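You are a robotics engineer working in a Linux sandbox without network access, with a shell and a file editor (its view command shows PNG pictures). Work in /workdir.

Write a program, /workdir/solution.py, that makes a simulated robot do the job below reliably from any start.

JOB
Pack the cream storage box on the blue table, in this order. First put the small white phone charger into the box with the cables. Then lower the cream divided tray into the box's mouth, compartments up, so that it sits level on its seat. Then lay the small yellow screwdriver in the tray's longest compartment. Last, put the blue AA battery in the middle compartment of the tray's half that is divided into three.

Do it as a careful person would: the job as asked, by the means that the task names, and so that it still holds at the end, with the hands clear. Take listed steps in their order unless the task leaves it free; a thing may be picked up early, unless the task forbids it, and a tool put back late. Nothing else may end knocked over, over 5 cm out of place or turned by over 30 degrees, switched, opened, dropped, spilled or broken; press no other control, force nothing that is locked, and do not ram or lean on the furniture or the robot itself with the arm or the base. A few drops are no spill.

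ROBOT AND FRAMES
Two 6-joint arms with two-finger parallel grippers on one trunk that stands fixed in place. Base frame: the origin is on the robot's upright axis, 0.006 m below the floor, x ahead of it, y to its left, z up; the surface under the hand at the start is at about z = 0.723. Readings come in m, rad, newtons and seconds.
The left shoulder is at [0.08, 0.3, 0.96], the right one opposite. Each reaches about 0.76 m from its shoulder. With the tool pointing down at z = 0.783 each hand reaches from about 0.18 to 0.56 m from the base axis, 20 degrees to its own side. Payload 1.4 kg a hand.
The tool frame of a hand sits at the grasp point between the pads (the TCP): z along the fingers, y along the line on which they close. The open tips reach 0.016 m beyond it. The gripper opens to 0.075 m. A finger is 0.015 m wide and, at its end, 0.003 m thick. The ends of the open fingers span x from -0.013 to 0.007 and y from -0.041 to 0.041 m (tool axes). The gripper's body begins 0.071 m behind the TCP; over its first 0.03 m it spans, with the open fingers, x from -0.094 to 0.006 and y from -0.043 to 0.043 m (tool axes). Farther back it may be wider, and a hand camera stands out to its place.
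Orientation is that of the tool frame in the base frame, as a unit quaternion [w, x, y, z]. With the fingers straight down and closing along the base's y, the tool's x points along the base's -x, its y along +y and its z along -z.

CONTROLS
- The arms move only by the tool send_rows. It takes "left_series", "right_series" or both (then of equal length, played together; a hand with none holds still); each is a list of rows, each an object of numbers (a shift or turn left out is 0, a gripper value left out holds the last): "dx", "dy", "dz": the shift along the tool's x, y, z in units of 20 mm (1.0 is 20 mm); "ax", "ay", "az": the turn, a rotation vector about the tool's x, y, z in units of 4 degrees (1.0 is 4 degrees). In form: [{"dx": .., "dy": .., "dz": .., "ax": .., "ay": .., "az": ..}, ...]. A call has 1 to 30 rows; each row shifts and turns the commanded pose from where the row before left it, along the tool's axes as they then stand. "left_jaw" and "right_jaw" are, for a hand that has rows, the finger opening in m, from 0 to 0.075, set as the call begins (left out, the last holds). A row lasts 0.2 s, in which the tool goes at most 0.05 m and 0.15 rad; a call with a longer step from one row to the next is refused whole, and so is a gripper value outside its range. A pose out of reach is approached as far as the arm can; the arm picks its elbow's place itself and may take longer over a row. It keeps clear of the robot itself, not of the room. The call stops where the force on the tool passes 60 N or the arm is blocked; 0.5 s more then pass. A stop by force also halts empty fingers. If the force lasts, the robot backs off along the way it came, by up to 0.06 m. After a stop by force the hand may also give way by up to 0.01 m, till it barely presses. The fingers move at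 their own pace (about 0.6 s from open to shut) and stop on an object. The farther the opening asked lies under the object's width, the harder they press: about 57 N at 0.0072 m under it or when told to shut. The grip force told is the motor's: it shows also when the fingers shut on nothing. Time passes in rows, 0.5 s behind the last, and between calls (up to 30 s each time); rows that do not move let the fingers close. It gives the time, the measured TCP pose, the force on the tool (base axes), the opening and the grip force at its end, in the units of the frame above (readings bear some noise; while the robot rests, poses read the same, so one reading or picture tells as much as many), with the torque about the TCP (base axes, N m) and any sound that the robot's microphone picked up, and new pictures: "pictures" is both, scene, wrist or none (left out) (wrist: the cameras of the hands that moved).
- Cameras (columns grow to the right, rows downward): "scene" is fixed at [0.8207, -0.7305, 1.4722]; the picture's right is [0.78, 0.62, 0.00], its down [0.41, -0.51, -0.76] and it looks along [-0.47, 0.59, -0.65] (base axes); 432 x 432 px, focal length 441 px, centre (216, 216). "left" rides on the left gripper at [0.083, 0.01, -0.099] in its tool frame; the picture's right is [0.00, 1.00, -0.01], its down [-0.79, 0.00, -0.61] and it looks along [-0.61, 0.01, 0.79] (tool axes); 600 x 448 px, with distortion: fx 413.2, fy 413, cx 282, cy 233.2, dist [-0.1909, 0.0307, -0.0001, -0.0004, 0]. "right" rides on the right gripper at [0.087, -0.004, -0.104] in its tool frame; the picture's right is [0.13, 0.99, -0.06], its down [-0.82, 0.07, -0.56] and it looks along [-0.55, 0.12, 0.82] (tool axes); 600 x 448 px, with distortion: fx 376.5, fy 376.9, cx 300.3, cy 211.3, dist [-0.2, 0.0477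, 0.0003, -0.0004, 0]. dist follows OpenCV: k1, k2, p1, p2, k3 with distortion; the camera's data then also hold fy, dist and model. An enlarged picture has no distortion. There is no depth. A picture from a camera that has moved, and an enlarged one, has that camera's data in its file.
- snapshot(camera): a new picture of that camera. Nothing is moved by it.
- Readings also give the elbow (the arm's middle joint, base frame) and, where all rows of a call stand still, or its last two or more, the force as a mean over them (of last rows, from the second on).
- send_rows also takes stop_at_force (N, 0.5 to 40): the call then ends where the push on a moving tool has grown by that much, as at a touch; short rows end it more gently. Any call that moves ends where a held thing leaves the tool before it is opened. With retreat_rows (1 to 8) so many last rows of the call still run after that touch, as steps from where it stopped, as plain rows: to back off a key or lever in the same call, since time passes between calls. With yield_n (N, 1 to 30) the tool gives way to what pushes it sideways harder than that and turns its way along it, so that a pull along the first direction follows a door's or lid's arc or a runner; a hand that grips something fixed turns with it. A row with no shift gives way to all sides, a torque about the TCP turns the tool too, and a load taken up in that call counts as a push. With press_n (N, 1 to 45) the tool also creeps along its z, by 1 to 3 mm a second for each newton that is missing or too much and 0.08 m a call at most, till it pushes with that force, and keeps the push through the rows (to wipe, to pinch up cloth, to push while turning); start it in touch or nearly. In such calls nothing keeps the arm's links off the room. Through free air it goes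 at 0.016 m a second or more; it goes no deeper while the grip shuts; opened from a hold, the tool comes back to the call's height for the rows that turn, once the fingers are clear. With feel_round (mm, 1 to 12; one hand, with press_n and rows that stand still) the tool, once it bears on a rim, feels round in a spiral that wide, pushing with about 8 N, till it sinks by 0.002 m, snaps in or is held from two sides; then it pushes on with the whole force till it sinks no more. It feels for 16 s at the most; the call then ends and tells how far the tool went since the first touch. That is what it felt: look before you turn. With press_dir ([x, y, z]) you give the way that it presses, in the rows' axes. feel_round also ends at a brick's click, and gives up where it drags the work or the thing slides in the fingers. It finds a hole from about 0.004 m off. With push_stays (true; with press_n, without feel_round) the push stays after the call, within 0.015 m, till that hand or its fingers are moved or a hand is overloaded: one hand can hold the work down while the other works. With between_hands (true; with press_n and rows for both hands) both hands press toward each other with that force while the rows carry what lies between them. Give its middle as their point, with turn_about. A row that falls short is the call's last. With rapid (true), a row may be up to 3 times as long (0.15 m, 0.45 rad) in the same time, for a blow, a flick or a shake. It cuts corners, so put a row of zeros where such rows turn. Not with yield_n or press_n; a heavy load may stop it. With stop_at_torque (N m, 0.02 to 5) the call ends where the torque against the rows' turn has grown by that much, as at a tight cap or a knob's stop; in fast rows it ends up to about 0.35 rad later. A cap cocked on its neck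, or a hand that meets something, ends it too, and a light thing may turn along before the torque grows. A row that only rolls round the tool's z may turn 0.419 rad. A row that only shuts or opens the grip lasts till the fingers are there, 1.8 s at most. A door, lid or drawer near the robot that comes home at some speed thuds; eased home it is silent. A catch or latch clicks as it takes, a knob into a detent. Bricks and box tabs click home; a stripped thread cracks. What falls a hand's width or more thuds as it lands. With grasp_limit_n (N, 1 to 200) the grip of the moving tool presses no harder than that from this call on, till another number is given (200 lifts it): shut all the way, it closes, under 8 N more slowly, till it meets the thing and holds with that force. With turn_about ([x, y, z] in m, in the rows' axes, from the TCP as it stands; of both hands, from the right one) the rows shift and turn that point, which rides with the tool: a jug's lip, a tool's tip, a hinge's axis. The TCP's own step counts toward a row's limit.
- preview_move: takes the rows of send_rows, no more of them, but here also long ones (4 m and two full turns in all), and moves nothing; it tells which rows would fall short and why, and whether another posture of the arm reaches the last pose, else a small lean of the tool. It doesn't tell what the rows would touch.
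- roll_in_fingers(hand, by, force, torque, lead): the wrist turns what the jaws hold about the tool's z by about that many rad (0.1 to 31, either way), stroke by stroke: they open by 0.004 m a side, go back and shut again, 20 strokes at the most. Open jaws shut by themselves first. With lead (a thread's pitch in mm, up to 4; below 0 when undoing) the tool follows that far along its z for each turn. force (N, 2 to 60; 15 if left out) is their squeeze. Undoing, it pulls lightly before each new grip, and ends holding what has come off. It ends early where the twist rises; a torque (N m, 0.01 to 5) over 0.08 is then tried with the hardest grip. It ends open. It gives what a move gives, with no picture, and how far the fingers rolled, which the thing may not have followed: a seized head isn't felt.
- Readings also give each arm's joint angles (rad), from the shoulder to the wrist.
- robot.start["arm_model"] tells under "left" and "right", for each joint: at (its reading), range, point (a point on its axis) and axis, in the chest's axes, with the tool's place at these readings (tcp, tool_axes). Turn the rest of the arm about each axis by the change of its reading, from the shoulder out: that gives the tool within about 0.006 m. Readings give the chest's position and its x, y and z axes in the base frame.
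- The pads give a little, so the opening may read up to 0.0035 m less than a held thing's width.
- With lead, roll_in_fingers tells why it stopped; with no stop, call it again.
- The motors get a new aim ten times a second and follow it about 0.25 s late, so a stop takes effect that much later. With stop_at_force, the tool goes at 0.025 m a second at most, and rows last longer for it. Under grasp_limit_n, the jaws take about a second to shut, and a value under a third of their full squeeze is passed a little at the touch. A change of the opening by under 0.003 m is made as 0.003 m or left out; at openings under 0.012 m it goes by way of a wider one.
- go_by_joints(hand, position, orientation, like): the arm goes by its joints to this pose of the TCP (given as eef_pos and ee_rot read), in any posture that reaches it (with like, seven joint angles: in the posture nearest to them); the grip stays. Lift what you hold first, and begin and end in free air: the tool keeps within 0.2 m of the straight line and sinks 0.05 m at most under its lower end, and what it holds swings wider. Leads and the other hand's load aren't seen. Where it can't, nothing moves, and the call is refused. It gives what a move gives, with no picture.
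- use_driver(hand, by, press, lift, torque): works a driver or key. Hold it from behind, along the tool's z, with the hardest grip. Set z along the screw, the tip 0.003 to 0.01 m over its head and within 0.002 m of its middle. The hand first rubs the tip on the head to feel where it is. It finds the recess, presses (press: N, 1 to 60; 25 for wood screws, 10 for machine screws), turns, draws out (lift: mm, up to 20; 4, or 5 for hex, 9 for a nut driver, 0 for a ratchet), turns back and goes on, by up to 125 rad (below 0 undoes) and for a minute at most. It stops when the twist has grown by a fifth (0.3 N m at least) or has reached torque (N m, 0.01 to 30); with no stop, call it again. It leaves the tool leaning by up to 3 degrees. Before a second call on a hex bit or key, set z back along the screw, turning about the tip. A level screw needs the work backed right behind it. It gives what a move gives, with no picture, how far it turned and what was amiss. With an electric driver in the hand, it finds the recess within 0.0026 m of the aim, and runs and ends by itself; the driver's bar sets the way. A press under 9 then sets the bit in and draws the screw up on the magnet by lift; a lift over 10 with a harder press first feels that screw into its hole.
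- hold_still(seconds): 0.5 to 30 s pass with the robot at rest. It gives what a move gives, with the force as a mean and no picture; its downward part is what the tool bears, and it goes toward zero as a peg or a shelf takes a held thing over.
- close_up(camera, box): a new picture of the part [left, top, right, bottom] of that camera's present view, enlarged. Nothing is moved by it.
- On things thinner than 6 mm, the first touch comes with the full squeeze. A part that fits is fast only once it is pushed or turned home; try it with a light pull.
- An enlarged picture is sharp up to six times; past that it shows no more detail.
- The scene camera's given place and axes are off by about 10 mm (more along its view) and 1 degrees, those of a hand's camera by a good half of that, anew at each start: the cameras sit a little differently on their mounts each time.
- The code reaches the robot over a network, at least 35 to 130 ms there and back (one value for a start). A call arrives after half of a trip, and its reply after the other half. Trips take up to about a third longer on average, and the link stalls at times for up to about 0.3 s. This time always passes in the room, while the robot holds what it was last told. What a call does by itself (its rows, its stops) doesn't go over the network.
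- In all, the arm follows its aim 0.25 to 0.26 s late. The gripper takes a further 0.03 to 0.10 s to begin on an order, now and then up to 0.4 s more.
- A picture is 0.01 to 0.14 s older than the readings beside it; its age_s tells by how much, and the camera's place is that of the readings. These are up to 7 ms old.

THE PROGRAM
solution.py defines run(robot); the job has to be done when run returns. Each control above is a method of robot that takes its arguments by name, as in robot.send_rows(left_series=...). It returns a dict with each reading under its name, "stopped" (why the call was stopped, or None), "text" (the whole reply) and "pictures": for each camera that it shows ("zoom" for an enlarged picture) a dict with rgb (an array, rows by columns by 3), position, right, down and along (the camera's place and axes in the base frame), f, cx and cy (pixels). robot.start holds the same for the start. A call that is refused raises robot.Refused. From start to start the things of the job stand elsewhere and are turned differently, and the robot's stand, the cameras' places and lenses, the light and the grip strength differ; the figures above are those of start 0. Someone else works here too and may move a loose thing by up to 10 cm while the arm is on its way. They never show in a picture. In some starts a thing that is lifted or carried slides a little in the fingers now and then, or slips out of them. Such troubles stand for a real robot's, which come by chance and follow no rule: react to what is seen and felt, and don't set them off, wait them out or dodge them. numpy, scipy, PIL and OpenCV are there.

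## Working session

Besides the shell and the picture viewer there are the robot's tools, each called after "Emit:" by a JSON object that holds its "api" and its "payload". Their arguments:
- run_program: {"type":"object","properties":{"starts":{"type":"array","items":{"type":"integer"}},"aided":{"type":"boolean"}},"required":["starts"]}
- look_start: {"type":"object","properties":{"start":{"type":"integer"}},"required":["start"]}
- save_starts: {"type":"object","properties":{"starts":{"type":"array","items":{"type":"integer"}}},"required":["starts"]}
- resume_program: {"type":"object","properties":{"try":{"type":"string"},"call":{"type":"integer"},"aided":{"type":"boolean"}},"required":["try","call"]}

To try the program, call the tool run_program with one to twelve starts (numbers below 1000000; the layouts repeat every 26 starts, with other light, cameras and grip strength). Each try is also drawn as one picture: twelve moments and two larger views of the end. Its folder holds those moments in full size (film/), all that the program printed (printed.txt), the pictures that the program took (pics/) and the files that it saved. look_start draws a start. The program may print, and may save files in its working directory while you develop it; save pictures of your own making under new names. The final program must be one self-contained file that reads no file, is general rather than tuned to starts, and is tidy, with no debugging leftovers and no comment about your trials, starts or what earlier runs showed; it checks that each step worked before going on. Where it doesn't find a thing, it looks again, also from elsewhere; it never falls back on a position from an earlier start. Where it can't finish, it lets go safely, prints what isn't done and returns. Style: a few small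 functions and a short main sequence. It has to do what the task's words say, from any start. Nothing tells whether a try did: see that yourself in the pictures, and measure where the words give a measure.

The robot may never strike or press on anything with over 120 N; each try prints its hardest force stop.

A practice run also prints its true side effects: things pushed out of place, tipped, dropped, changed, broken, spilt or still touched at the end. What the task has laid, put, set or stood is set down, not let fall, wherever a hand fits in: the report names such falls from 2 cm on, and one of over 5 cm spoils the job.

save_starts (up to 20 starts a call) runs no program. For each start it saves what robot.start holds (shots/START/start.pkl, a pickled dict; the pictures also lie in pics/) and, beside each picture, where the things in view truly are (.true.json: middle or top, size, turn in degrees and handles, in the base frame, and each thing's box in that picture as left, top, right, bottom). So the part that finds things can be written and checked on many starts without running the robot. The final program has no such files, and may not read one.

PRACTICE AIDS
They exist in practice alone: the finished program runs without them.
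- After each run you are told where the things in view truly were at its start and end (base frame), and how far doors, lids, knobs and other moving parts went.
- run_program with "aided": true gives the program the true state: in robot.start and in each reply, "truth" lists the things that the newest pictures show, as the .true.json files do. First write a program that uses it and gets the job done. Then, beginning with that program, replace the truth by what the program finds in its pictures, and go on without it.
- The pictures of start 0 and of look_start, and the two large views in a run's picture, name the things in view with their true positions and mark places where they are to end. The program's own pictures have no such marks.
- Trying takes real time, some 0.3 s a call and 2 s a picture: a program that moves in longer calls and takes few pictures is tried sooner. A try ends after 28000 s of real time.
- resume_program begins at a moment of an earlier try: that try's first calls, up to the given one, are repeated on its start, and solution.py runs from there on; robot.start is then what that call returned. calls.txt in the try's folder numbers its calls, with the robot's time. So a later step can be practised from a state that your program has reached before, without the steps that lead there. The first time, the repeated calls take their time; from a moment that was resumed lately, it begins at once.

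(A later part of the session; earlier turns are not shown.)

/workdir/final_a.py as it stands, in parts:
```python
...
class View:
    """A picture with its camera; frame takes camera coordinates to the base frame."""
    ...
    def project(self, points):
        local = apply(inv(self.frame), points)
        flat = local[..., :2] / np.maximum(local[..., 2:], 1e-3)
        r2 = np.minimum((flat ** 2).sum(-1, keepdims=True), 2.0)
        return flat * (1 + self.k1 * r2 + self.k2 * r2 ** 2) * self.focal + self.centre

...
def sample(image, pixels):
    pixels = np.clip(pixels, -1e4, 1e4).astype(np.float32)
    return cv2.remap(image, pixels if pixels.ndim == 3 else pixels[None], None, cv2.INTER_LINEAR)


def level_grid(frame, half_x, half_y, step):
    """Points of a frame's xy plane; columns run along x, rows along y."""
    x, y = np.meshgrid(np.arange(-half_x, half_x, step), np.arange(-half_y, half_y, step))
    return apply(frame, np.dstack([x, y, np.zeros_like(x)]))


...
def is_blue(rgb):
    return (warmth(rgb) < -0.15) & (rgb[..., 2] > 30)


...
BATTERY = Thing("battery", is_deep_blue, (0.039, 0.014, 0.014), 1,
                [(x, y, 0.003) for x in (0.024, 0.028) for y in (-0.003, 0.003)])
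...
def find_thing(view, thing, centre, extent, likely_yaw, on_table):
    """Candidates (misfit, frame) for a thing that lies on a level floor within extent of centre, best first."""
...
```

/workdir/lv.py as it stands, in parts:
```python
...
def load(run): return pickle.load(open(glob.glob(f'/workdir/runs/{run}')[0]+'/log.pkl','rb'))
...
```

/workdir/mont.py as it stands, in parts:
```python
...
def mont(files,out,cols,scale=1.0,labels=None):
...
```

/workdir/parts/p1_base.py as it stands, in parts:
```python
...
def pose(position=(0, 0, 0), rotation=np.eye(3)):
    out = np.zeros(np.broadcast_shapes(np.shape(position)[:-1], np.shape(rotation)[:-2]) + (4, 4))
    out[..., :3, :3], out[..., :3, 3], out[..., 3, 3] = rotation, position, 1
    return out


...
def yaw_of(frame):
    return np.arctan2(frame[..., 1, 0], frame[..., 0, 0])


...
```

Emit:
{"api": "run_program", "payload": {"starts": [231,232,233,234,235,236,237,238,239,240,241,242]}}

```text
start 231: the program ran to its end; ended at 348 s after 201 calls; force stops 0; side effects: none; picture: runs/027_start231/film.png
truly, at the start (base frame, m): phone charger middle [0.287, -0.465, 0.806], turned -110.0 degrees; divided tray middle [0.472, 0.256, 0.815], turned -53.0 degrees; tray seat in the storage box's mouth top [0.414, -0.16, 0.925], turned 34.0 degrees; small screwdriver middle [0.491, -0.49, 0.8], turned 141.0 degrees; long tray compartment top [0.459, 0.203, 0.797], turned -53.0 degrees; aa battery middle [0.321, -0.375, 0.802], turned -129.0 degrees; middle tray compartment top [0.51, 0.274, 0.797], turned -53.0 degrees; grey cable middle [0.43, -0.261, 0.863]; black audio cable middle [0.439, -0.258, 0.871]; monitor power adapter middle [0.399, -0.22, 0.847], turned 126.0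 degrees; first audio cable jack middle [0.417, -0.213, 0.879], turned -27.0 degrees; coiled cable jack middle [0.368, -0.208, 0.881], turned 51.0 degrees; thin black cable middle [0.406, -0.204, 0.868]; coiled black cable middle [0.4, -0.187, 0.881]; laptop power adapter middle [0.472, -0.188, 0.879], turned -57.0 degrees; router power adapter middle [0.455, -0.184, 0.847], turned 125.0 degrees
truly, at the end (base frame, m): divided tray middle [0.415, -0.162, 0.946], turned -56.0 degrees; tray seat in the storage box's mouth top [0.414, -0.16, 0.925], turned 34.0 degrees; small screwdriver middle [0.397, -0.21, 0.934], turned 128.0 degrees; long tray compartment top [0.399, -0.214, 0.928], turned -56.0 degrees; aa battery middle [0.446, -0.149, 0.936], turned -170.0 degrees; middle tray compartment top [0.454, -0.145, 0.928], turned -56.0 degrees; storage box middle [0.414, -0.16, 0.879], turned 34.0 degrees
truly, parts that move: blower switch slides from 0 (shut) to 9 (open) mm: -0 at the start, -0 to -0 on the way, -0 at the end; left lid latch turns from 0 (shut) to 100 (open) degrees: 0.2 at the start, 0.2 to 0.2 on the way, 0.2 at the end
The box is packed.

start 232: the program ran to its end; ended at 297 s after 193 calls; force stops 0; side effects: none; picture: runs/027_start232/film.png
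truly, at the start (base frame, m): phone charger middle [0.363, -0.34, 0.72], turned -13.0 degrees; divided tray middle [0.483, 0.302, 0.728], turned 166.0 degrees; tray seat in the storage box's mouth top [0.484, -0.051, 0.827], turned 177.0 degrees; small screwdriver middle [0.569, -0.308, 0.715], turned -67.0 degrees; long tray compartment top [0.461, 0.346, 0.712], turned 166.0 degrees; aa battery middle [0.447, -0.322, 0.716], turned -65.0 degrees; middle tray compartment top [0.466, 0.267, 0.712], turned 166.0 degrees; blower cord middle [0.464, -0.129, 0.785]; hot air blower middle [0.479, -0.125, 0.771], turned -179.0 degrees; blower plug middle [0.439, -0.079, 0.774], turned -39.0 degrees; storage box middle [0.484, -0.051, 0.785], turned 177.0 degrees; modem middle [0.493, -0.085, 0.728], turned -93.0 degrees; coiled black cable middle [0.508, -0.04, 0.787]; grey cable USB plug middle [0.498, 0.028, 0.783], turned 90.0 degrees; black audio cable middle [0.519, 0.033, 0.778]; coiled cable jack middle [0.543, -0.041, 0.788], turned -166.0 degrees
truly, at the end (base frame, m): divided tray middle [0.483, -0.052, 0.846], turned -93.0 degrees; tray seat in the storage box's mouth top [0.484, -0.051, 0.827], turned 177.0 degrees; small screwdriver middle [0.444, -0.076, 0.835], turned -78.0 degrees; long tray compartment top [0.443, -0.081, 0.83], turned -93.0 degrees; aa battery middle [0.519, -0.055, 0.836], turned -81.0 degrees; middle tray compartment top [0.52, -0.061, 0.83], turned -93.0 degrees
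truly, parts that move: blower switch slides from 0 (shut) to 9 (open) mm: -0 at the start, -0 to -0 on the way, -0 at the end; blower fan turns from 0 (shut) to 360 (open) degrees: -0 at the start, -0 to -0 on the way, -0 at the end; left lid latch turns from 0 (shut) to 100 (open) degrees: 0 at the start, 0 to 0 on the way, 0 at the end; lid carry handle turns from 0 (shut) to 180 (open) degrees: -0 at the start, -0 to -0 on the way, -0 at the end; right lid latch turns from 0 (shut) to 100 (open) degrees: 86.6 at the start, 86.6 to 86.6 on the way, 86.6 at the end
The box is packed.

start 233: the program ran to its end; ended at 332 s after 201 calls; force stops 0; side effects: none; picture: runs/027_start233/film.png
truly, at the start (base frame, m): phone charger middle [0.355, -0.371, 0.82], turned 174.0 degrees; divided tray middle [0.458, 0.203, 0.829], turned 5.0 degrees; tray seat in the storage box's mouth top [0.403, -0.137, 0.941], turned -13.0 degrees; small screwdriver middle [0.555, -0.48, 0.814], turned 93.0 degrees; long tray compartment top [0.498, 0.163, 0.811], turned 5.0 degrees; aa battery middle [0.401, -0.421, 0.816], turned -109.0 degrees; middle tray compartment top [0.463, 0.247, 0.811], turned 5.0 degrees; laptop power adapter middle [0.422, -0.2, 0.895], turned -104.0 degrees; router power adapter middle [0.413, -0.184, 0.862], turned 78.0 degrees; black audio cable middle [0.347, -0.224, 0.886]; grey cable middle [0.339, -0.219, 0.878]; first audio cable jack middle [0.366, -0.176, 0.895], turned -74.0 degrees; storage box middle [0.403, -0.137, 0.894], turned -13.0 degrees; thin black cable middle [0.364, -0.162, 0.883]; blower plug middle [0.451, -0.107, 0.861], turned 120.0 degrees; coiled black cable middle [0.373, -0.145, 0.896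]
truly, at the end (base frame, m): divided tray middle [0.402, -0.136, 0.963], turned 77.0 degrees; tray seat in the storage box's mouth top [0.403, -0.137, 0.941], turned -13.0 degrees; small screwdriver middle [0.451, -0.111, 0.951], turned -88.0 degrees; long tray compartment top [0.452, -0.111, 0.944], turned 77.0 degrees; aa battery middle [0.362, -0.122, 0.952], turned -79.0 degrees; middle tray compartment top [0.362, -0.118, 0.944], turned 77.0 degrees; storage box middle [0.403, -0.137, 0.894], turned -13.0 degrees
truly, parts that move: blower switch slides from 0 (shut) to 10 (open) mm: -0 at the start, -0 to -0 on the way, -0 at the end; blower fan turns from 0 (shut) to 360 (open) degrees: -0 at the start, -0 to -0 on the way, -0 at the end; left lid latch turns from 0 (shut) to 100 (open) degrees: 0.2 at the start, 0.2 to 0.2 on the way, 0.2 at the end; lid carry handle turns from 0 (shut) to 180 (open) degrees: -0 at the start, -0 to -0 on the way, -0 at the end; right lid latch turns from 0 (shut) to 100 (open) degrees: 97.3 at the start, 97.3 to 97.3 on the way, 97.3 at the end
Setback: the fingers missed it
The box is packed.

start 234: the program ran to its end; ended at 320 s after 197 calls; force stops 0; side effects: none; picture: runs/027_start234/film.png
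truly, at the start (base frame, m): phone charger middle [0.343, -0.419, 0.733], turned -150.0 degrees; divided tray middle [0.505, 0.214, 0.742], turned 70.0 degrees; tray seat in the storage box's mouth top [0.463, -0.122, 0.841], turned 167.0 degrees; small screwdriver middle [0.493, -0.391, 0.728], turned 117.0 degrees; long tray compartment top [0.551, 0.231, 0.725], turned 70.0 degrees; aa battery middle [0.422, -0.507, 0.729], turned -40.0 degrees; middle tray compartment top [0.471, 0.234, 0.725], turned 70.0 degrees; blower cord middle [0.431, -0.196, 0.798]; hot air blower middle [0.445, -0.194, 0.784], turned 171.0 degrees; blower plug middle [0.414, -0.142, 0.787], turned -49.0 degrees; storage box middle [0.463, -0.122, 0.799], turned 167.0 degrees; modem middle [0.467, -0.157, 0.741], turned -103.0 degrees; coiled black cable middle [0.49, -0.115, 0.801]; coiled cable jack middle [0.523, -0.122, 0.802], turned -176.0 degrees; thin black cable middle [0.498, -0.1, 0.79]; first audio cable jack middle [0.496, -0.088, 0.8], turned 106.0 degrees
truly, at the end (base frame, m): divided tray middle [0.464, -0.123, 0.86], turned 77.0 degrees; tray seat in the storage box's mouth top [0.463, -0.122, 0.841], turned 167.0 degrees; small screwdriver middle [0.504, -0.096, 0.849], turned 101.0 degrees; long tray compartment top [0.509, -0.101, 0.844], turned 77.0 degrees; aa battery middle [0.42, -0.113, 0.85], turned 95.0 degrees
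truly, parts that move: left lid latch turns from 0 (shut) to 100 (open) degrees: 0.2 at the start, 0.2 to 0.2 on the way, 0.2 at the end; blower switch slides from 0 (shut) to 9 (open) mm: -0 at the start, -0 to -0 on the way, -0 at the end; blower fan turns from 0 (shut) to 360 (open) degrees: -0 at the start, -0 to -0 on the way, -0 at the end; lid carry handle turns from 0 (shut) to 180 (open) degrees: -0 at the start, -0 to -0 on the way, -0 at the end
The box is packed.

start 235: the program ran to its end; ended at 330 s after 197 calls; force stops 0; side effects: none; picture: runs/027_start235/film.png
truly, at the start (base frame, m): phone charger middle [0.361, -0.278, 0.724], turned -51.0 degrees; divided tray middle [0.474, 0.267, 0.732], turned -20.0 degrees; tray seat in the storage box's mouth top [0.445, -0.036, 0.83], turned 162.0 degrees; small screwdriver middle [0.482, -0.371, 0.719], turned -148.0 degrees; long tray compartment top [0.49, 0.221, 0.716], turned -20.0 degrees; aa battery middle [0.617, -0.318, 0.72], turned -86.0 degrees; middle tray compartment top [0.494, 0.3, 0.716], turned -20.0 degrees; blower cord middle [0.407, -0.106, 0.787]; hot air blower middle [0.421, -0.106, 0.774], turned 166.0 degrees; blower plug middle [0.395, -0.051, 0.777], turned -54.0 degrees; modem middle [0.446, -0.071, 0.732], turned -108.0 degrees; storage box middle [0.445, -0.036, 0.789], turned 162.0 degrees; grey cable USB plug middle [0.478, 0.036, 0.786], turned 76.0 degrees; coiled black cable middle [0.472, -0.031, 0.791]; coiled cable jack middle [0.504, -0.041, 0.791], turned 180.0 degrees; laptop power adapter middle [0.432, 0.02, 0.789], turned 72.0 degrees
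truly, at the end (base frame, m): divided tray middle [0.443, -0.038, 0.849], turned 72.0 degrees; tray seat in the storage box's mouth top [0.445, -0.037, 0.83], turned 162.0 degrees; small screwdriver middle [0.488, -0.016, 0.838], turned 104.0 degrees; long tray compartment top [0.489, -0.019, 0.833], turned 72.0 degrees; aa battery middle [0.418, -0.021, 0.839], turned -91.0 degrees; middle tray compartment top [0.41, -0.019, 0.833], turned 72.0 degrees
truly, parts that move: blower switch slides from 0 (shut) to 9 (open) mm: -0 at the start, -0 to -0 on the way, -0 at the end; blower fan turns from 0 (shut) to 360 (open) degrees: -0 at the start, -0 to -0 on the way, -0 at the end
The box is packed.

start 236: the program ran to its end; ended at 401 s after 269 calls; force stops 0; side effects: none; picture: runs/027_start236/film.png
truly, at the start (base frame, m): phone charger middle [0.466, -0.246, 0.788], turned -121.0 degrees; divided tray middle [0.446, 0.303, 0.797], turned 19.0 degrees; tray seat in the storage box's mouth top [0.52, 0.004, 0.904], turned 180.0 degrees; small screwdriver middle [0.619, -0.388, 0.783], turned -174.0 degrees; long tray compartment top [0.491, 0.274, 0.78], turned 19.0 degrees; aa battery middle [0.551, -0.219, 0.784], turned -5.0 degrees; middle tray compartment top [0.44, 0.344, 0.78], turned 19.0 degrees; blower cord middle [0.503, -0.081, 0.857]; black audio cable middle [0.554, 0.097, 0.852]; laptop power adapter middle [0.488, 0.059, 0.86], turned 89.0 degrees; hot air blower middle [0.519, -0.076, 0.843], turned -177.0 degrees; thin cable jack middle [0.516, 0.057, 0.85], turned 6.0 degrees; router power adapter middle [0.5, 0.046, 0.829], turned -89.0 degrees; blower plug middle [0.473, -0.028, 0.846], turned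 -35.0 degrees; coiled black cable middle [0.546, 0.018, 0.861]; storage box middle [0.52, 0.004, 0.859], turned 180.0 degrees
truly, at the end (base frame, m): divided tray middle [0.519, 0.007, 0.925], turned 90.0 degrees; tray seat in the storage box's mouth top [0.52, 0.004, 0.904], turned 180.0 degrees; long tray compartment top [0.56, 0.04, 0.907], turned 90.0 degrees; aa battery middle [0.482, 0.03, 0.915], turned -75.0 degrees
truly, parts that move: blower switch slides from 0 (shut) to 9 (open) mm: -0 at the start, -0 to -0 on the way, -0 at the end; blower fan turns from 0 (shut) to 360 (open) degrees: 0 at the start, 0 to 0 on the way, 0 at the end; lid carry handle turns from 0 (shut) to 180 (open) degrees: -0 at the start, -0 to -0 on the way, -0 at the end; left lid latch turns from 0 (shut) to 100 (open) degrees: 0.1 at the start, 0.1 to 0.1 on the way, 0.1 at the end
Setback: the battery is not between the fingers
The box is packed.

start 237: the program ran to its end; ended at 390 s after 224 calls; force stops 0; side effects: none; picture: runs/027_start237/film.png
truly, at the start (base frame, m): phone charger middle [0.344, -0.296, 0.717], turned 112.0 degrees; divided tray middle [0.484, 0.315, 0.726], turned 159.0 degrees; tray seat in the storage box's mouth top [0.508, -0.041, 0.822], turned -6.0 degrees; small screwdriver middle [0.544, -0.393, 0.713], turned 123.0 degrees; long tray compartment top [0.469, 0.361, 0.71], turned 159.0 degrees; aa battery middle [0.489, -0.296, 0.714], turned -97.0 degrees; middle tray compartment top [0.464, 0.283, 0.71], turned 159.0 degrees; coiled cable USB plug middle [0.436, -0.119, 0.776], turned -172.0 degrees; black audio cable middle [0.468, -0.121, 0.775]; grey cable middle [0.46, -0.117, 0.768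]; first audio cable jack middle [0.479, -0.078, 0.782], turned -68.0 degrees; laptop power adapter middle [0.53, -0.093, 0.782], turned -97.0 degrees; monitor power adapter middle [0.463, -0.073, 0.754], turned 85.0 degrees; thin black cable middle [0.477, -0.066, 0.772]; coiled cable jack middle [0.449, -0.047, 0.784], turned 11.0 degrees; coiled black cable middle [0.483, -0.051, 0.783]
truly, at the end (base frame, m): divided tray middle [0.506, -0.04, 0.841], turned 84.0 degrees; tray seat in the storage box's mouth top [0.507, -0.041, 0.822], turned -6.0 degrees; small screwdriver middle [0.554, -0.012, 0.831], turned 104.0 degrees; long tray compartment top [0.547, -0.014, 0.825], turned 84.0 degrees; aa battery middle [0.476, -0.032, 0.832], turned -76.0 degrees; middle tray compartment top [0.47, -0.029, 0.825], turned 84.0 degrees
truly, parts that move: blower switch slides from 0 (shut) to 8 (open) mm: -0 at the start, -0 to -0 on the way, -0 at the end; left lid latch turns from 0 (shut) to 100 (open) degrees: 0.1 at the start, 0.1 to 0.1 on the way, 0.1 at the end; lid carry handle turns from 0 (shut) to 180 (open) degrees: -0 at the start, -0 to -0 on the way, -0 at the end; right lid latch turns from 0 (shut) to 100 (open) degrees: 91.7 at the start, 91.7 to 91.7 on the way, 91.7 at the end
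Setback: the tray does not line up with the box
The box is packed.

start 238: the program ran to its end; ended at 367 s after 211 calls; force stops 0; side effects: none; picture: runs/027_start238/film.png
truly, at the start (base frame, m): phone charger middle [0.359, -0.193, 0.702], turned 68.0 degrees; divided tray middle [0.411, 0.285, 0.71], turned -2.0 degrees; tray seat in the storage box's mouth top [0.41, -0.001, 0.806], turned 2.0 degrees; small screwdriver middle [0.504, -0.38, 0.697], turned -35.0 degrees; long tray compartment top [0.44, 0.247, 0.695], turned -2.0 degrees; aa battery middle [0.492, -0.277, 0.698], turned 127.0 degrees; middle tray compartment top [0.42, 0.321, 0.695], turned -2.0 degrees; black audio cable middle [0.382, -0.086, 0.759]; coiled cable USB plug middle [0.35, -0.088, 0.76], turned -164.0 degrees; grey cable USB plug middle [0.402, -0.079, 0.763], turned -85.0 degrees; grey cable middle [0.374, -0.083, 0.752]; thin cable USB plug middle [0.382, -0.073, 0.757], turned -149.0 degrees; laptop power adapter middle [0.439, -0.049, 0.766], turned -89.0 degrees; first audio cable jack middle [0.387, -0.042, 0.766], turned -60.0 degrees; thin cable jack middle [0.415, -0.048, 0.757], turned -172.0 degrees; thin black cable middle [0.383, -0.03, 0.757]
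truly, at the end (base frame, m): divided tray middle [0.411, 0.002, 0.825], turned -88.0 degrees; tray seat in the storage box's mouth top [0.41, 0.0, 0.806], turned 2.0 degrees; small screwdriver middle [0.375, -0.033, 0.814], turned 97.0 degrees; long tray compartment top [0.375, -0.03, 0.809], turned -88.0 degrees; aa battery middle [0.442, -0.006, 0.816], turned 115.0 degrees; middle tray compartment top [0.448, -0.005, 0.809], turned -88.0 degrees
truly, parts that move: blower switch slides from 0 (shut) to 8 (open) mm: -0 at the start, -0 to -0 on the way, -0 at the end; lid carry handle turns from 0 (shut) to 180 (open) degrees: -0 at the start, -0 to -0 on the way, -0 at the end; right lid latch turns from 0 (shut) to 100 (open) degrees: 86.8 at the start, 86.8 to 86.8 on the way, 86.8 at the end; left lid latch turns from 0 (shut) to 100 (open) degrees: 0.2 at the start, 0.2 to 0.2 on the way, 0.2 at the end
The box is packed.

start 239: the program ran to its end; ended at 334 s after 201 calls; force stops 0; side effects: none; picture: runs/027_start239/film.png
truly, at the start (base frame, m): phone charger middle [0.532, -0.37, 0.802], turned -160.0 degrees; divided tray middle [0.458, 0.28, 0.811], turned 14.0 degrees; tray seat in the storage box's mouth top [0.511, -0.022, 0.921], turned -11.0 degrees; small screwdriver middle [0.604, -0.346, 0.796], turned 101.0 degrees; long tray compartment top [0.502, 0.247, 0.793], turned 14.0 degrees; aa battery middle [0.525, -0.229, 0.798], turned -24.0 degrees; middle tray compartment top [0.456, 0.324, 0.793], turned 14.0 degrees; hot air blower middle [0.528, 0.059, 0.859], turned -6.0 degrees; blower cord middle [0.544, 0.062, 0.873]; modem middle [0.506, 0.016, 0.811], turned 79.0 degrees; coiled cable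 jack middle [0.444, -0.024, 0.877], turned 6.0 degrees; storage box middle [0.511, -0.022, 0.875], turned -11.0 degrees; coiled black cable middle [0.482, -0.031, 0.877]; blower plug middle [0.564, 0.002, 0.861], turned 136.0 degrees; storage box lid middle [0.743, 0.341, 0.817], turned -85.0 degrees; thin black cable middle [0.473, -0.048, 0.864]
truly, at the end (base frame, m): divided tray middle [0.512, -0.021, 0.943], turned 79.0 degrees; tray seat in the storage box's mouth top [0.511, -0.022, 0.921], turned -11.0 degrees; small screwdriver middle [0.563, 0.004, 0.931], turned -84.0 degrees; long tray compartment top [0.561, 0.005, 0.925], turned 79.0 degrees; aa battery middle [0.468, 0.008, 0.933], turned -43.0 degrees; middle tray compartment top [0.472, -0.005, 0.925], turned 79.0 degrees
truly, parts that move: blower switch slides from 0 (shut) to 10 (open) mm: -0 at the start, -0 to -0 on the way, -0 at the end; lid carry handle turns from 0 (shut) to 180 (open) degrees: -0 at the start, -0 to -0 on the way, -0 at the end; left lid latch turns from 0 (shut) to 100 (open) degrees: 0 at the start, 0 to 0 on the way, 0 at the end; right lid latch turns from 0 (shut) to 100 (open) degrees: 86.5 at the start, 86.5 to 86.5 on the way, 86.5 at the end
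The box is packed.

start 240: the program ran to its end; ended at 291 s after 185 calls; force stops 0; side effects: none; picture: runs/027_start240/film.png
truly, at the start (base frame, m): phone charger middle [0.411, -0.27, 0.729], turned -172.0 degrees; divided tray middle [0.431, 0.231, 0.737], turned 93.0 degrees; tray seat in the storage box's mouth top [0.452, -0.086, 0.838], turned -6.0 degrees; small screwdriver middle [0.438, -0.423, 0.724], turned 24.0 degrees; long tray compartment top [0.468, 0.265, 0.721], turned 93.0 degrees; aa battery middle [0.338, -0.317, 0.725], turned -57.0 degrees; middle tray compartment top [0.392, 0.236, 0.721], turned 93.0 degrees; black audio cable middle [0.411, -0.169, 0.789]; coiled cable USB plug middle [0.378, -0.167, 0.789], turned -171.0 degrees; grey cable middle [0.403, -0.166, 0.781]; first audio cable jack middle [0.422, -0.125, 0.796], turned -67.0 degrees; laptop power adapter middle [0.476, -0.14, 0.796], turned -97.0 degrees; thin black cable middle [0.42, -0.112, 0.786]; monitor power adapter middle [0.406, -0.119, 0.767], turned 85.0 degrees; router power adapter middle [0.466, -0.127, 0.767], turned 85.0 degrees; coiled black cable middle [0.426, -0.096, 0.798]
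truly, at the end (base frame, m): divided tray middle [0.451, -0.087, 0.858], turned 84.0 degrees; tray seat in the storage box's mouth top [0.452, -0.086, 0.838], turned -6.0 degrees; small screwdriver middle [0.494, -0.059, 0.847], turned -75.0 degrees; long tray compartment top [0.494, -0.06, 0.841], turned 84.0 degrees; aa battery middle [0.411, -0.079, 0.848], turned 97.0 degrees
truly, parts that move: left lid latch turns from 0 (shut) to 100 (open) degrees: 0 at the start, 0 to 0 on the way, 0 at the end; lid carry handle turns from 0 (shut) to 180 (open) degrees: -0 at the start, -0 to -0 on the way, -0 at the end; blower switch slides from 0 (shut) to 9 (open) mm: -0 at the start, -0 to -0 on the way, -0 at the end; right lid latch turns from 0 (shut) to 100 (open) degrees: 86.6 at the start, 86.6 to 86.6 on the way, 86.6 at the end
The box is packed.

start 241: the program ran to its end; ended at 407 s after 250 calls; force stops 0; side effects: aa battery was let fall 2 cm into its place; picture: runs/027_start241/film.png
truly, at the start (base frame, m): phone charger middle [0.477, -0.112, 0.797], turned -50.0 degrees; divided tray middle [0.59, 0.389, 0.806], turned -72.0 degrees; tray seat in the storage box's mouth top [0.638, 0.06, 0.915], turned -2.0 degrees; small screwdriver middle [0.551, -0.313, 0.791], turned 144.0 degrees; long tray compartment top [0.561, 0.343, 0.788], turned -72.0 degrees; aa battery middle [0.625, -0.297, 0.793], turned -89.0 degrees; middle tray compartment top [0.632, 0.394, 0.788], turned -72.0 degrees; blower cord middle [0.657, 0.147, 0.866]; coiled cable jack middle [0.573, 0.047, 0.872], turned 15.0 degrees; coiled black cable middle [0.611, 0.047, 0.871]; grey cable middle [0.592, -0.03, 0.853]; black audio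 cable middle [0.601, -0.034, 0.861]; storage box middle [0.638, 0.06, 0.869], turned -2.0 degrees; thin black cable middle [0.606, 0.029, 0.858]; monitor power adapter middle [0.592, 0.021, 0.838], turned 90.0 degrees; first audio cable jack middle [0.609, 0.016, 0.869], turned -63.0 degrees
truly, at the end (base frame, m): divided tray middle [0.638, 0.059, 0.936], turned -92.0 degrees; tray seat in the storage box's mouth top [0.639, 0.06, 0.915], turned -2.0 degrees; small screwdriver middle [0.621, 0.035, 0.924], turned 96.0 degrees; long tray compartment top [0.595, 0.026, 0.918], turned -92.0 degrees; aa battery middle [0.705, 0.053, 0.925], turned -80.0 degrees; middle tray compartment top [0.679, 0.05, 0.918], turned -92.0 degrees
truly, parts that move: blower switch slides from 0 (shut) to 9 (open) mm: -0 at the start, -0 to -0 on the way, -0 at the end; left lid latch turns from 0 (shut) to 100 (open) degrees: 0.2 at the start, 0.2 to 0.2 on the way, 0.2 at the end
The box is packed.

start 242: the program ran to its end; ended at 361 s after 210 calls; force stops 0; side effects: none; picture: runs/027_start242/film.png
truly, at the start (base frame, m): phone charger middle [0.354, -0.364, 0.801], turned 154.0 degrees; divided tray middle [0.445, 0.323, 0.81], turned -123.0 degrees; tray seat in the storage box's mouth top [0.472, -0.028, 0.921], turned 2.0 degrees; small screwdriver middle [0.449, -0.387, 0.795], turned -50.0 degrees; long tray compartment top [0.39, 0.317, 0.792], turned -123.0 degrees; aa battery middle [0.545, -0.221, 0.797], turned -5.0 degrees; middle tray compartment top [0.476, 0.293, 0.792], turned -123.0 degrees; black audio cable middle [0.44, -0.125, 0.866]; monitor power adapter middle [0.428, -0.071, 0.843], turned 93.0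 degrees; thin black cable middle [0.441, -0.062, 0.864]; coiled cable jack middle [0.406, -0.045, 0.876], turned 20.0 degrees; blower cord middle [0.486, 0.06, 0.872]; hot air blower middle [0.471, 0.055, 0.858], turned 5.0 degrees; coiled black cable middle [0.446, -0.044, 0.876]; storage box middle [0.472, -0.028, 0.874], turned 2.0 degrees; wide paint brush middle [0.71, -0.321, 0.798], turned -88.0 degrees
truly, at the end (base frame, m): divided tray middle [0.472, -0.03, 0.942], turned -89.0 degrees; tray seat in the storage box's mouth top [0.472, -0.028, 0.921], turned 2.0 degrees; long tray compartment top [0.43, -0.066, 0.924], turned -89.0 degrees; aa battery middle [0.516, -0.02, 0.931], turned -33.0 degrees; middle tray compartment top [0.515, -0.038, 0.924], turned -89.0 degrees
truly, parts that move: blower switch slides from 0 (shut) to 10 (open) mm: -0 at the start, -0 to -0 on the way, -0 at the end; left lid latch turns from 0 (shut) to 100 (open) degrees: 0.2 at the start, 0.2 to 0.2 on the way, 0.2 at the end; lid carry handle turns from 0 (shut) to 180 (open) degrees: -0 at the start, -0 to -0 on the way, -0 at the end; right lid latch turns from 0 (shut) to 100 (open) degrees: 86.6 at the start, 86.6 to 86.6 on the way, 86.6 at the end
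The box is packed.
```

```bash
cd /workdir; ls runs/027_start237 runs/027_start237/pics | head -30; head -5 runs/027_start237/calls.txt; cat > fin2.py <<'E'
import glob,sys,cv2
from mont import mont
ims=[];lab=[]
for r in sorted(glob.glob('runs/'+sys.argv[1])):
    P=sorted(glob.glob(r+'/pics/*right.png')+glob.glob(r+'/pics/*right.jpg'))
    ims.append(cv2.imread(P[-1])); lab.append(r[5:])
mont(ims,'v/a.png',4,.65,lab)
E
cat mont.py; python fin2.py '027_*'
```

```text
runs/027_start237:
calls.txt
film
film.png
pics
printed.txt
solution.py

runs/027_start237/pics:
000_left.json
000_left.png
000_right.json
000_right.png
000_scene.json
000_scene.png
003_right.json
003_right.png
005_right.json
005_right.png
009_right.json
009_right.png
012_left.json
012_left.png
014_left.json
014_left.png
017_left.json
017_left.png
021_right.json
021_right.png
024_right.json
1 6.1 s send_rows
2 6.9 s send_rows
3 9.6 s send_rows
4 10.4 s send_rows
5 18.0 s send_rows
import sys,cv2,numpy as np
def mont(files,out,cols,scale=1.0,labels=None):
    ims=[cv2.imread(f) if isinstance(f,str) else f for f in files]
    ims=[cv2.resize(i,None,fx=scale,fy=scale,interpolation=cv2.INTER_AREA if scale<1 else cv2.INTER_CUBIC) for i in ims]
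    h=max(i.shape[0] for i in ims); w=max(i.shape[1] for i in ims)
    rows=(len(ims)+cols-1)//cols
    M=np.zeros((rows*h,cols*w,3),np.uint8)
    for k,i in enumerate(ims):
        r,c=divmod(k,cols); M[r*h:r*h+i.shape[0],c*w:c*w+i.shape[1]]=i
        if labels: cv2.putText(M,str(labels[k]),(c*w+3,r*h+16),0,0.55,(0,0,255),2)
    cv2.imwrite(out,M)
if __name__=='__main__':
    mont(sys.argv[4:],sys.argv[1],int(sys.argv[2]),float(sys.argv[3]),[f.split('/')[-1][:-4] for f in sys.argv[4:]])
```

View /workdir/v/a.png

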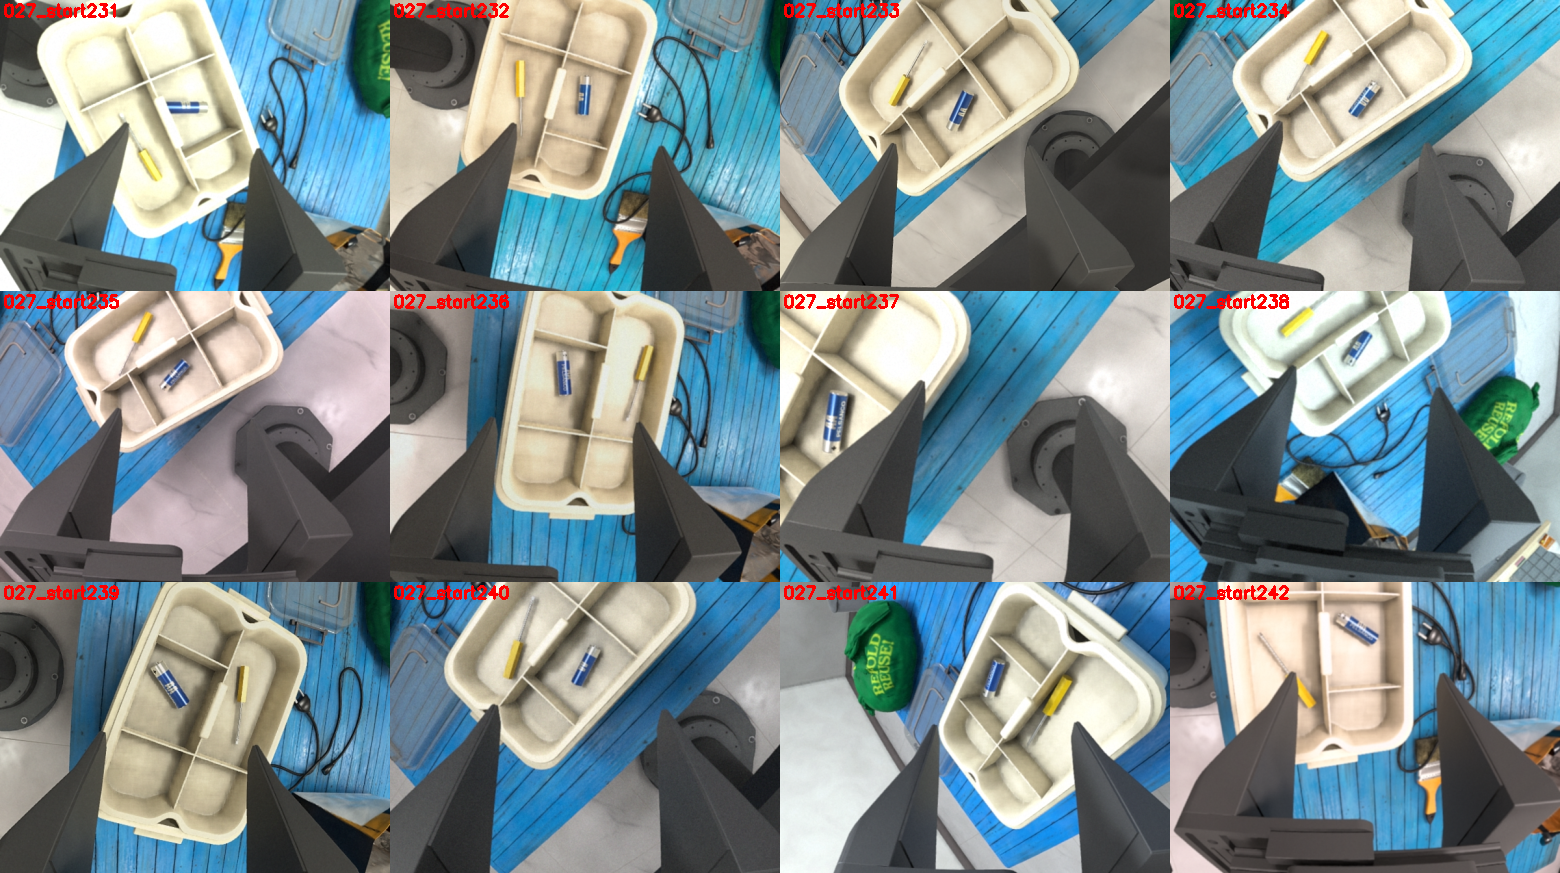

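```bash
cd /workdir; python - <<'E'
import glob
from mont import mont
P=sorted(glob.glob('runs/027_start237/pics/*right.png'))
print([p.split('/')[-1][:3] for p in P])
Q=P[11:23]+P[-8:]
mont(Q,'v/a.png',5,.52,[p.split('/')[-1][:3] for p in Q])
E
```

```text
['000', '003', '005', '009', '021', '024', '026', '038', '045', '085', '105', '106', '110', '112', '114', '118', '119', '123', '125', '127', '129', '132', '134', '149', '152', '154', '156', '158', '161', '163', '166', '168', '179', '185', '204', '206', '210', '223', '228', '249', '252', '254', '256']
```

View /workdir/v/a.png

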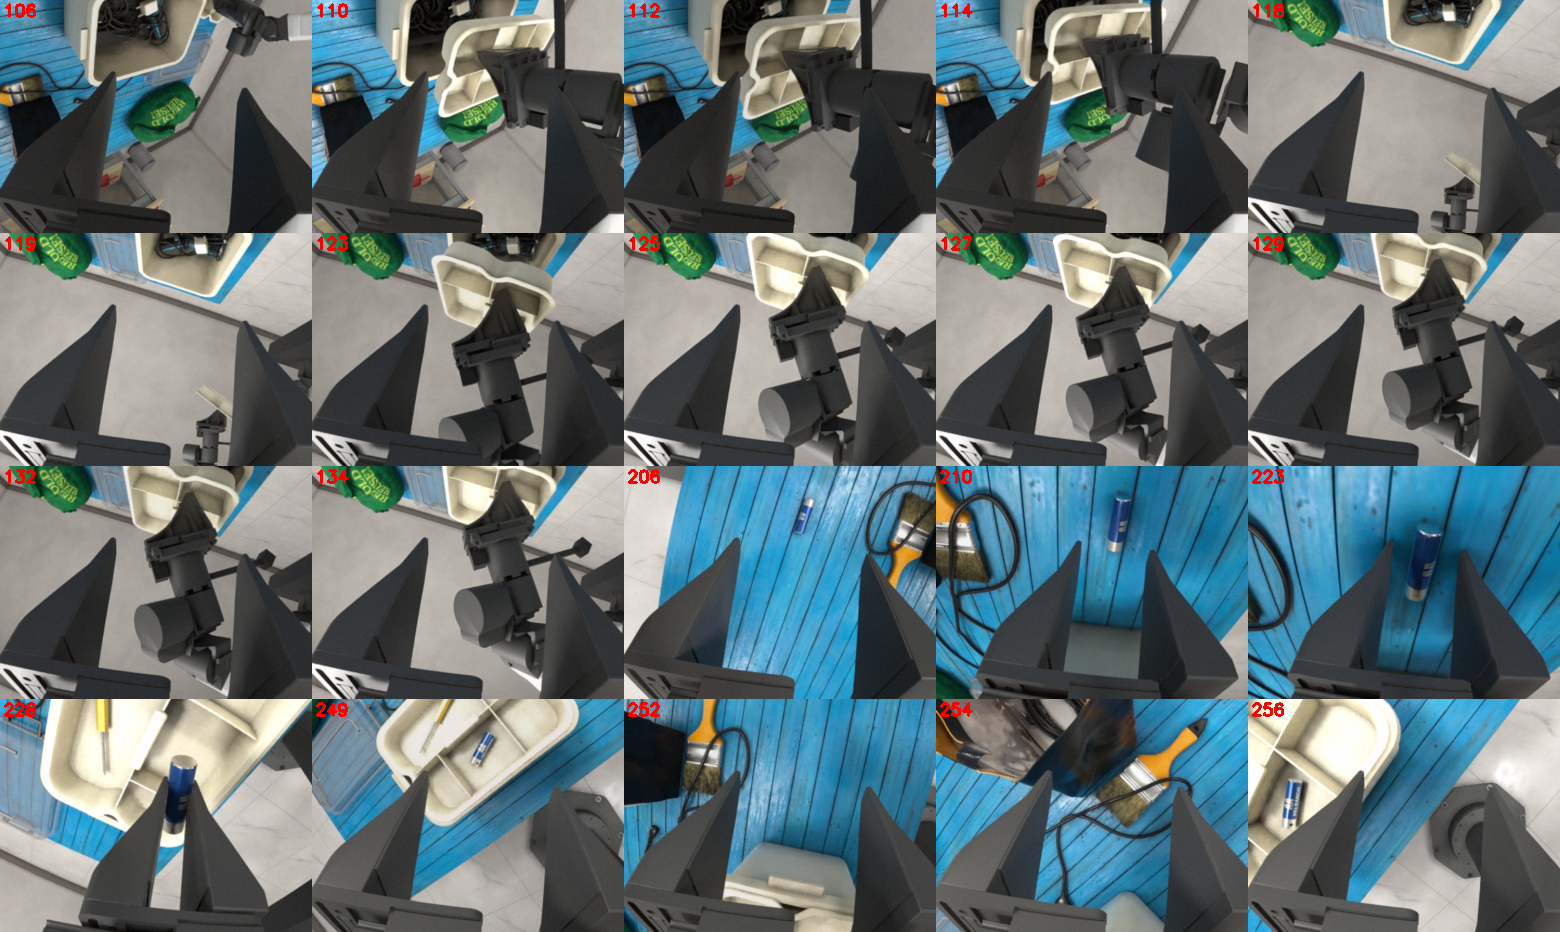

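```bash
cd /workdir; cat runs/027_start237/pics/249_right.json | head -c 600; echo; cat > t26.py <<'E'
from dev import *
import json
d=json.load(open('runs/027_start237/pics/249_right.json')); d['rgb']=cv2.imread('runs/027_start237/pics/249_right.png')[...,::-1]
v=View(d); c=np.array([.506,-.04,.825])
for m,F in find_thing(v,BATTERY,c,.16,np.radians(104),False)[:5]: print(round(m,2),F[:3,3].round(3),np.degrees(yaw_of(F)))
level=c[2]+.007
grid=level_grid(pose([c[0],c[1],level]),.16,.16,.001); px=v.project(grid)
top,usable=sample(cv2.GaussianBlur(v.rgb,(0,0),.7),px),sample(v.usable,px)>.99
bare=usable&~is_blue(top); top[~usable]=usual=np.median(top[bare],axis=0)
ground=np.float32(cv2.medianBlur(np.uint8(np.where(bare[...,None],top,usual)),51))
S=np.s_[100:230,70:200]
ims=[np.uint8(top[S][...,::-1]),np.uint8(ground[S][...,::-1])]+[np.uint8(BATTERY.colour(top,ground,k))[S][...,None].repeat(3,2)*255 for k in range(3)]
from mont import mont
mont(ims,'v/a.png',5,2.3)
E
python t26.py
```

```text
{"position": [0.4071, -0.0673, 1.1429], "right": [-0.7135, -0.6499, -0.262], "down": [-0.7004, 0.6729, 0.2381], "along": [0.0216, 0.3534, -0.9353], "f": 428.4, "cx": 313.0, "cy": 223.8, "fy": 429.1, "dist": [-0.2, 0.0566, 0.0003, 0.0013, 0], "model": "radial", "age_s": 0.031}
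4.22 [0.552 0.112 0.832] -8.000000000000025
6.13 [ 0.475 -0.043  0.832] 98.0
7.35 [0.651 0.028 0.832] 66.0
9.86 [0.562 0.111 0.832] -5.999999999999997
13.15 [0.641 0.033 0.832] 68.0
```

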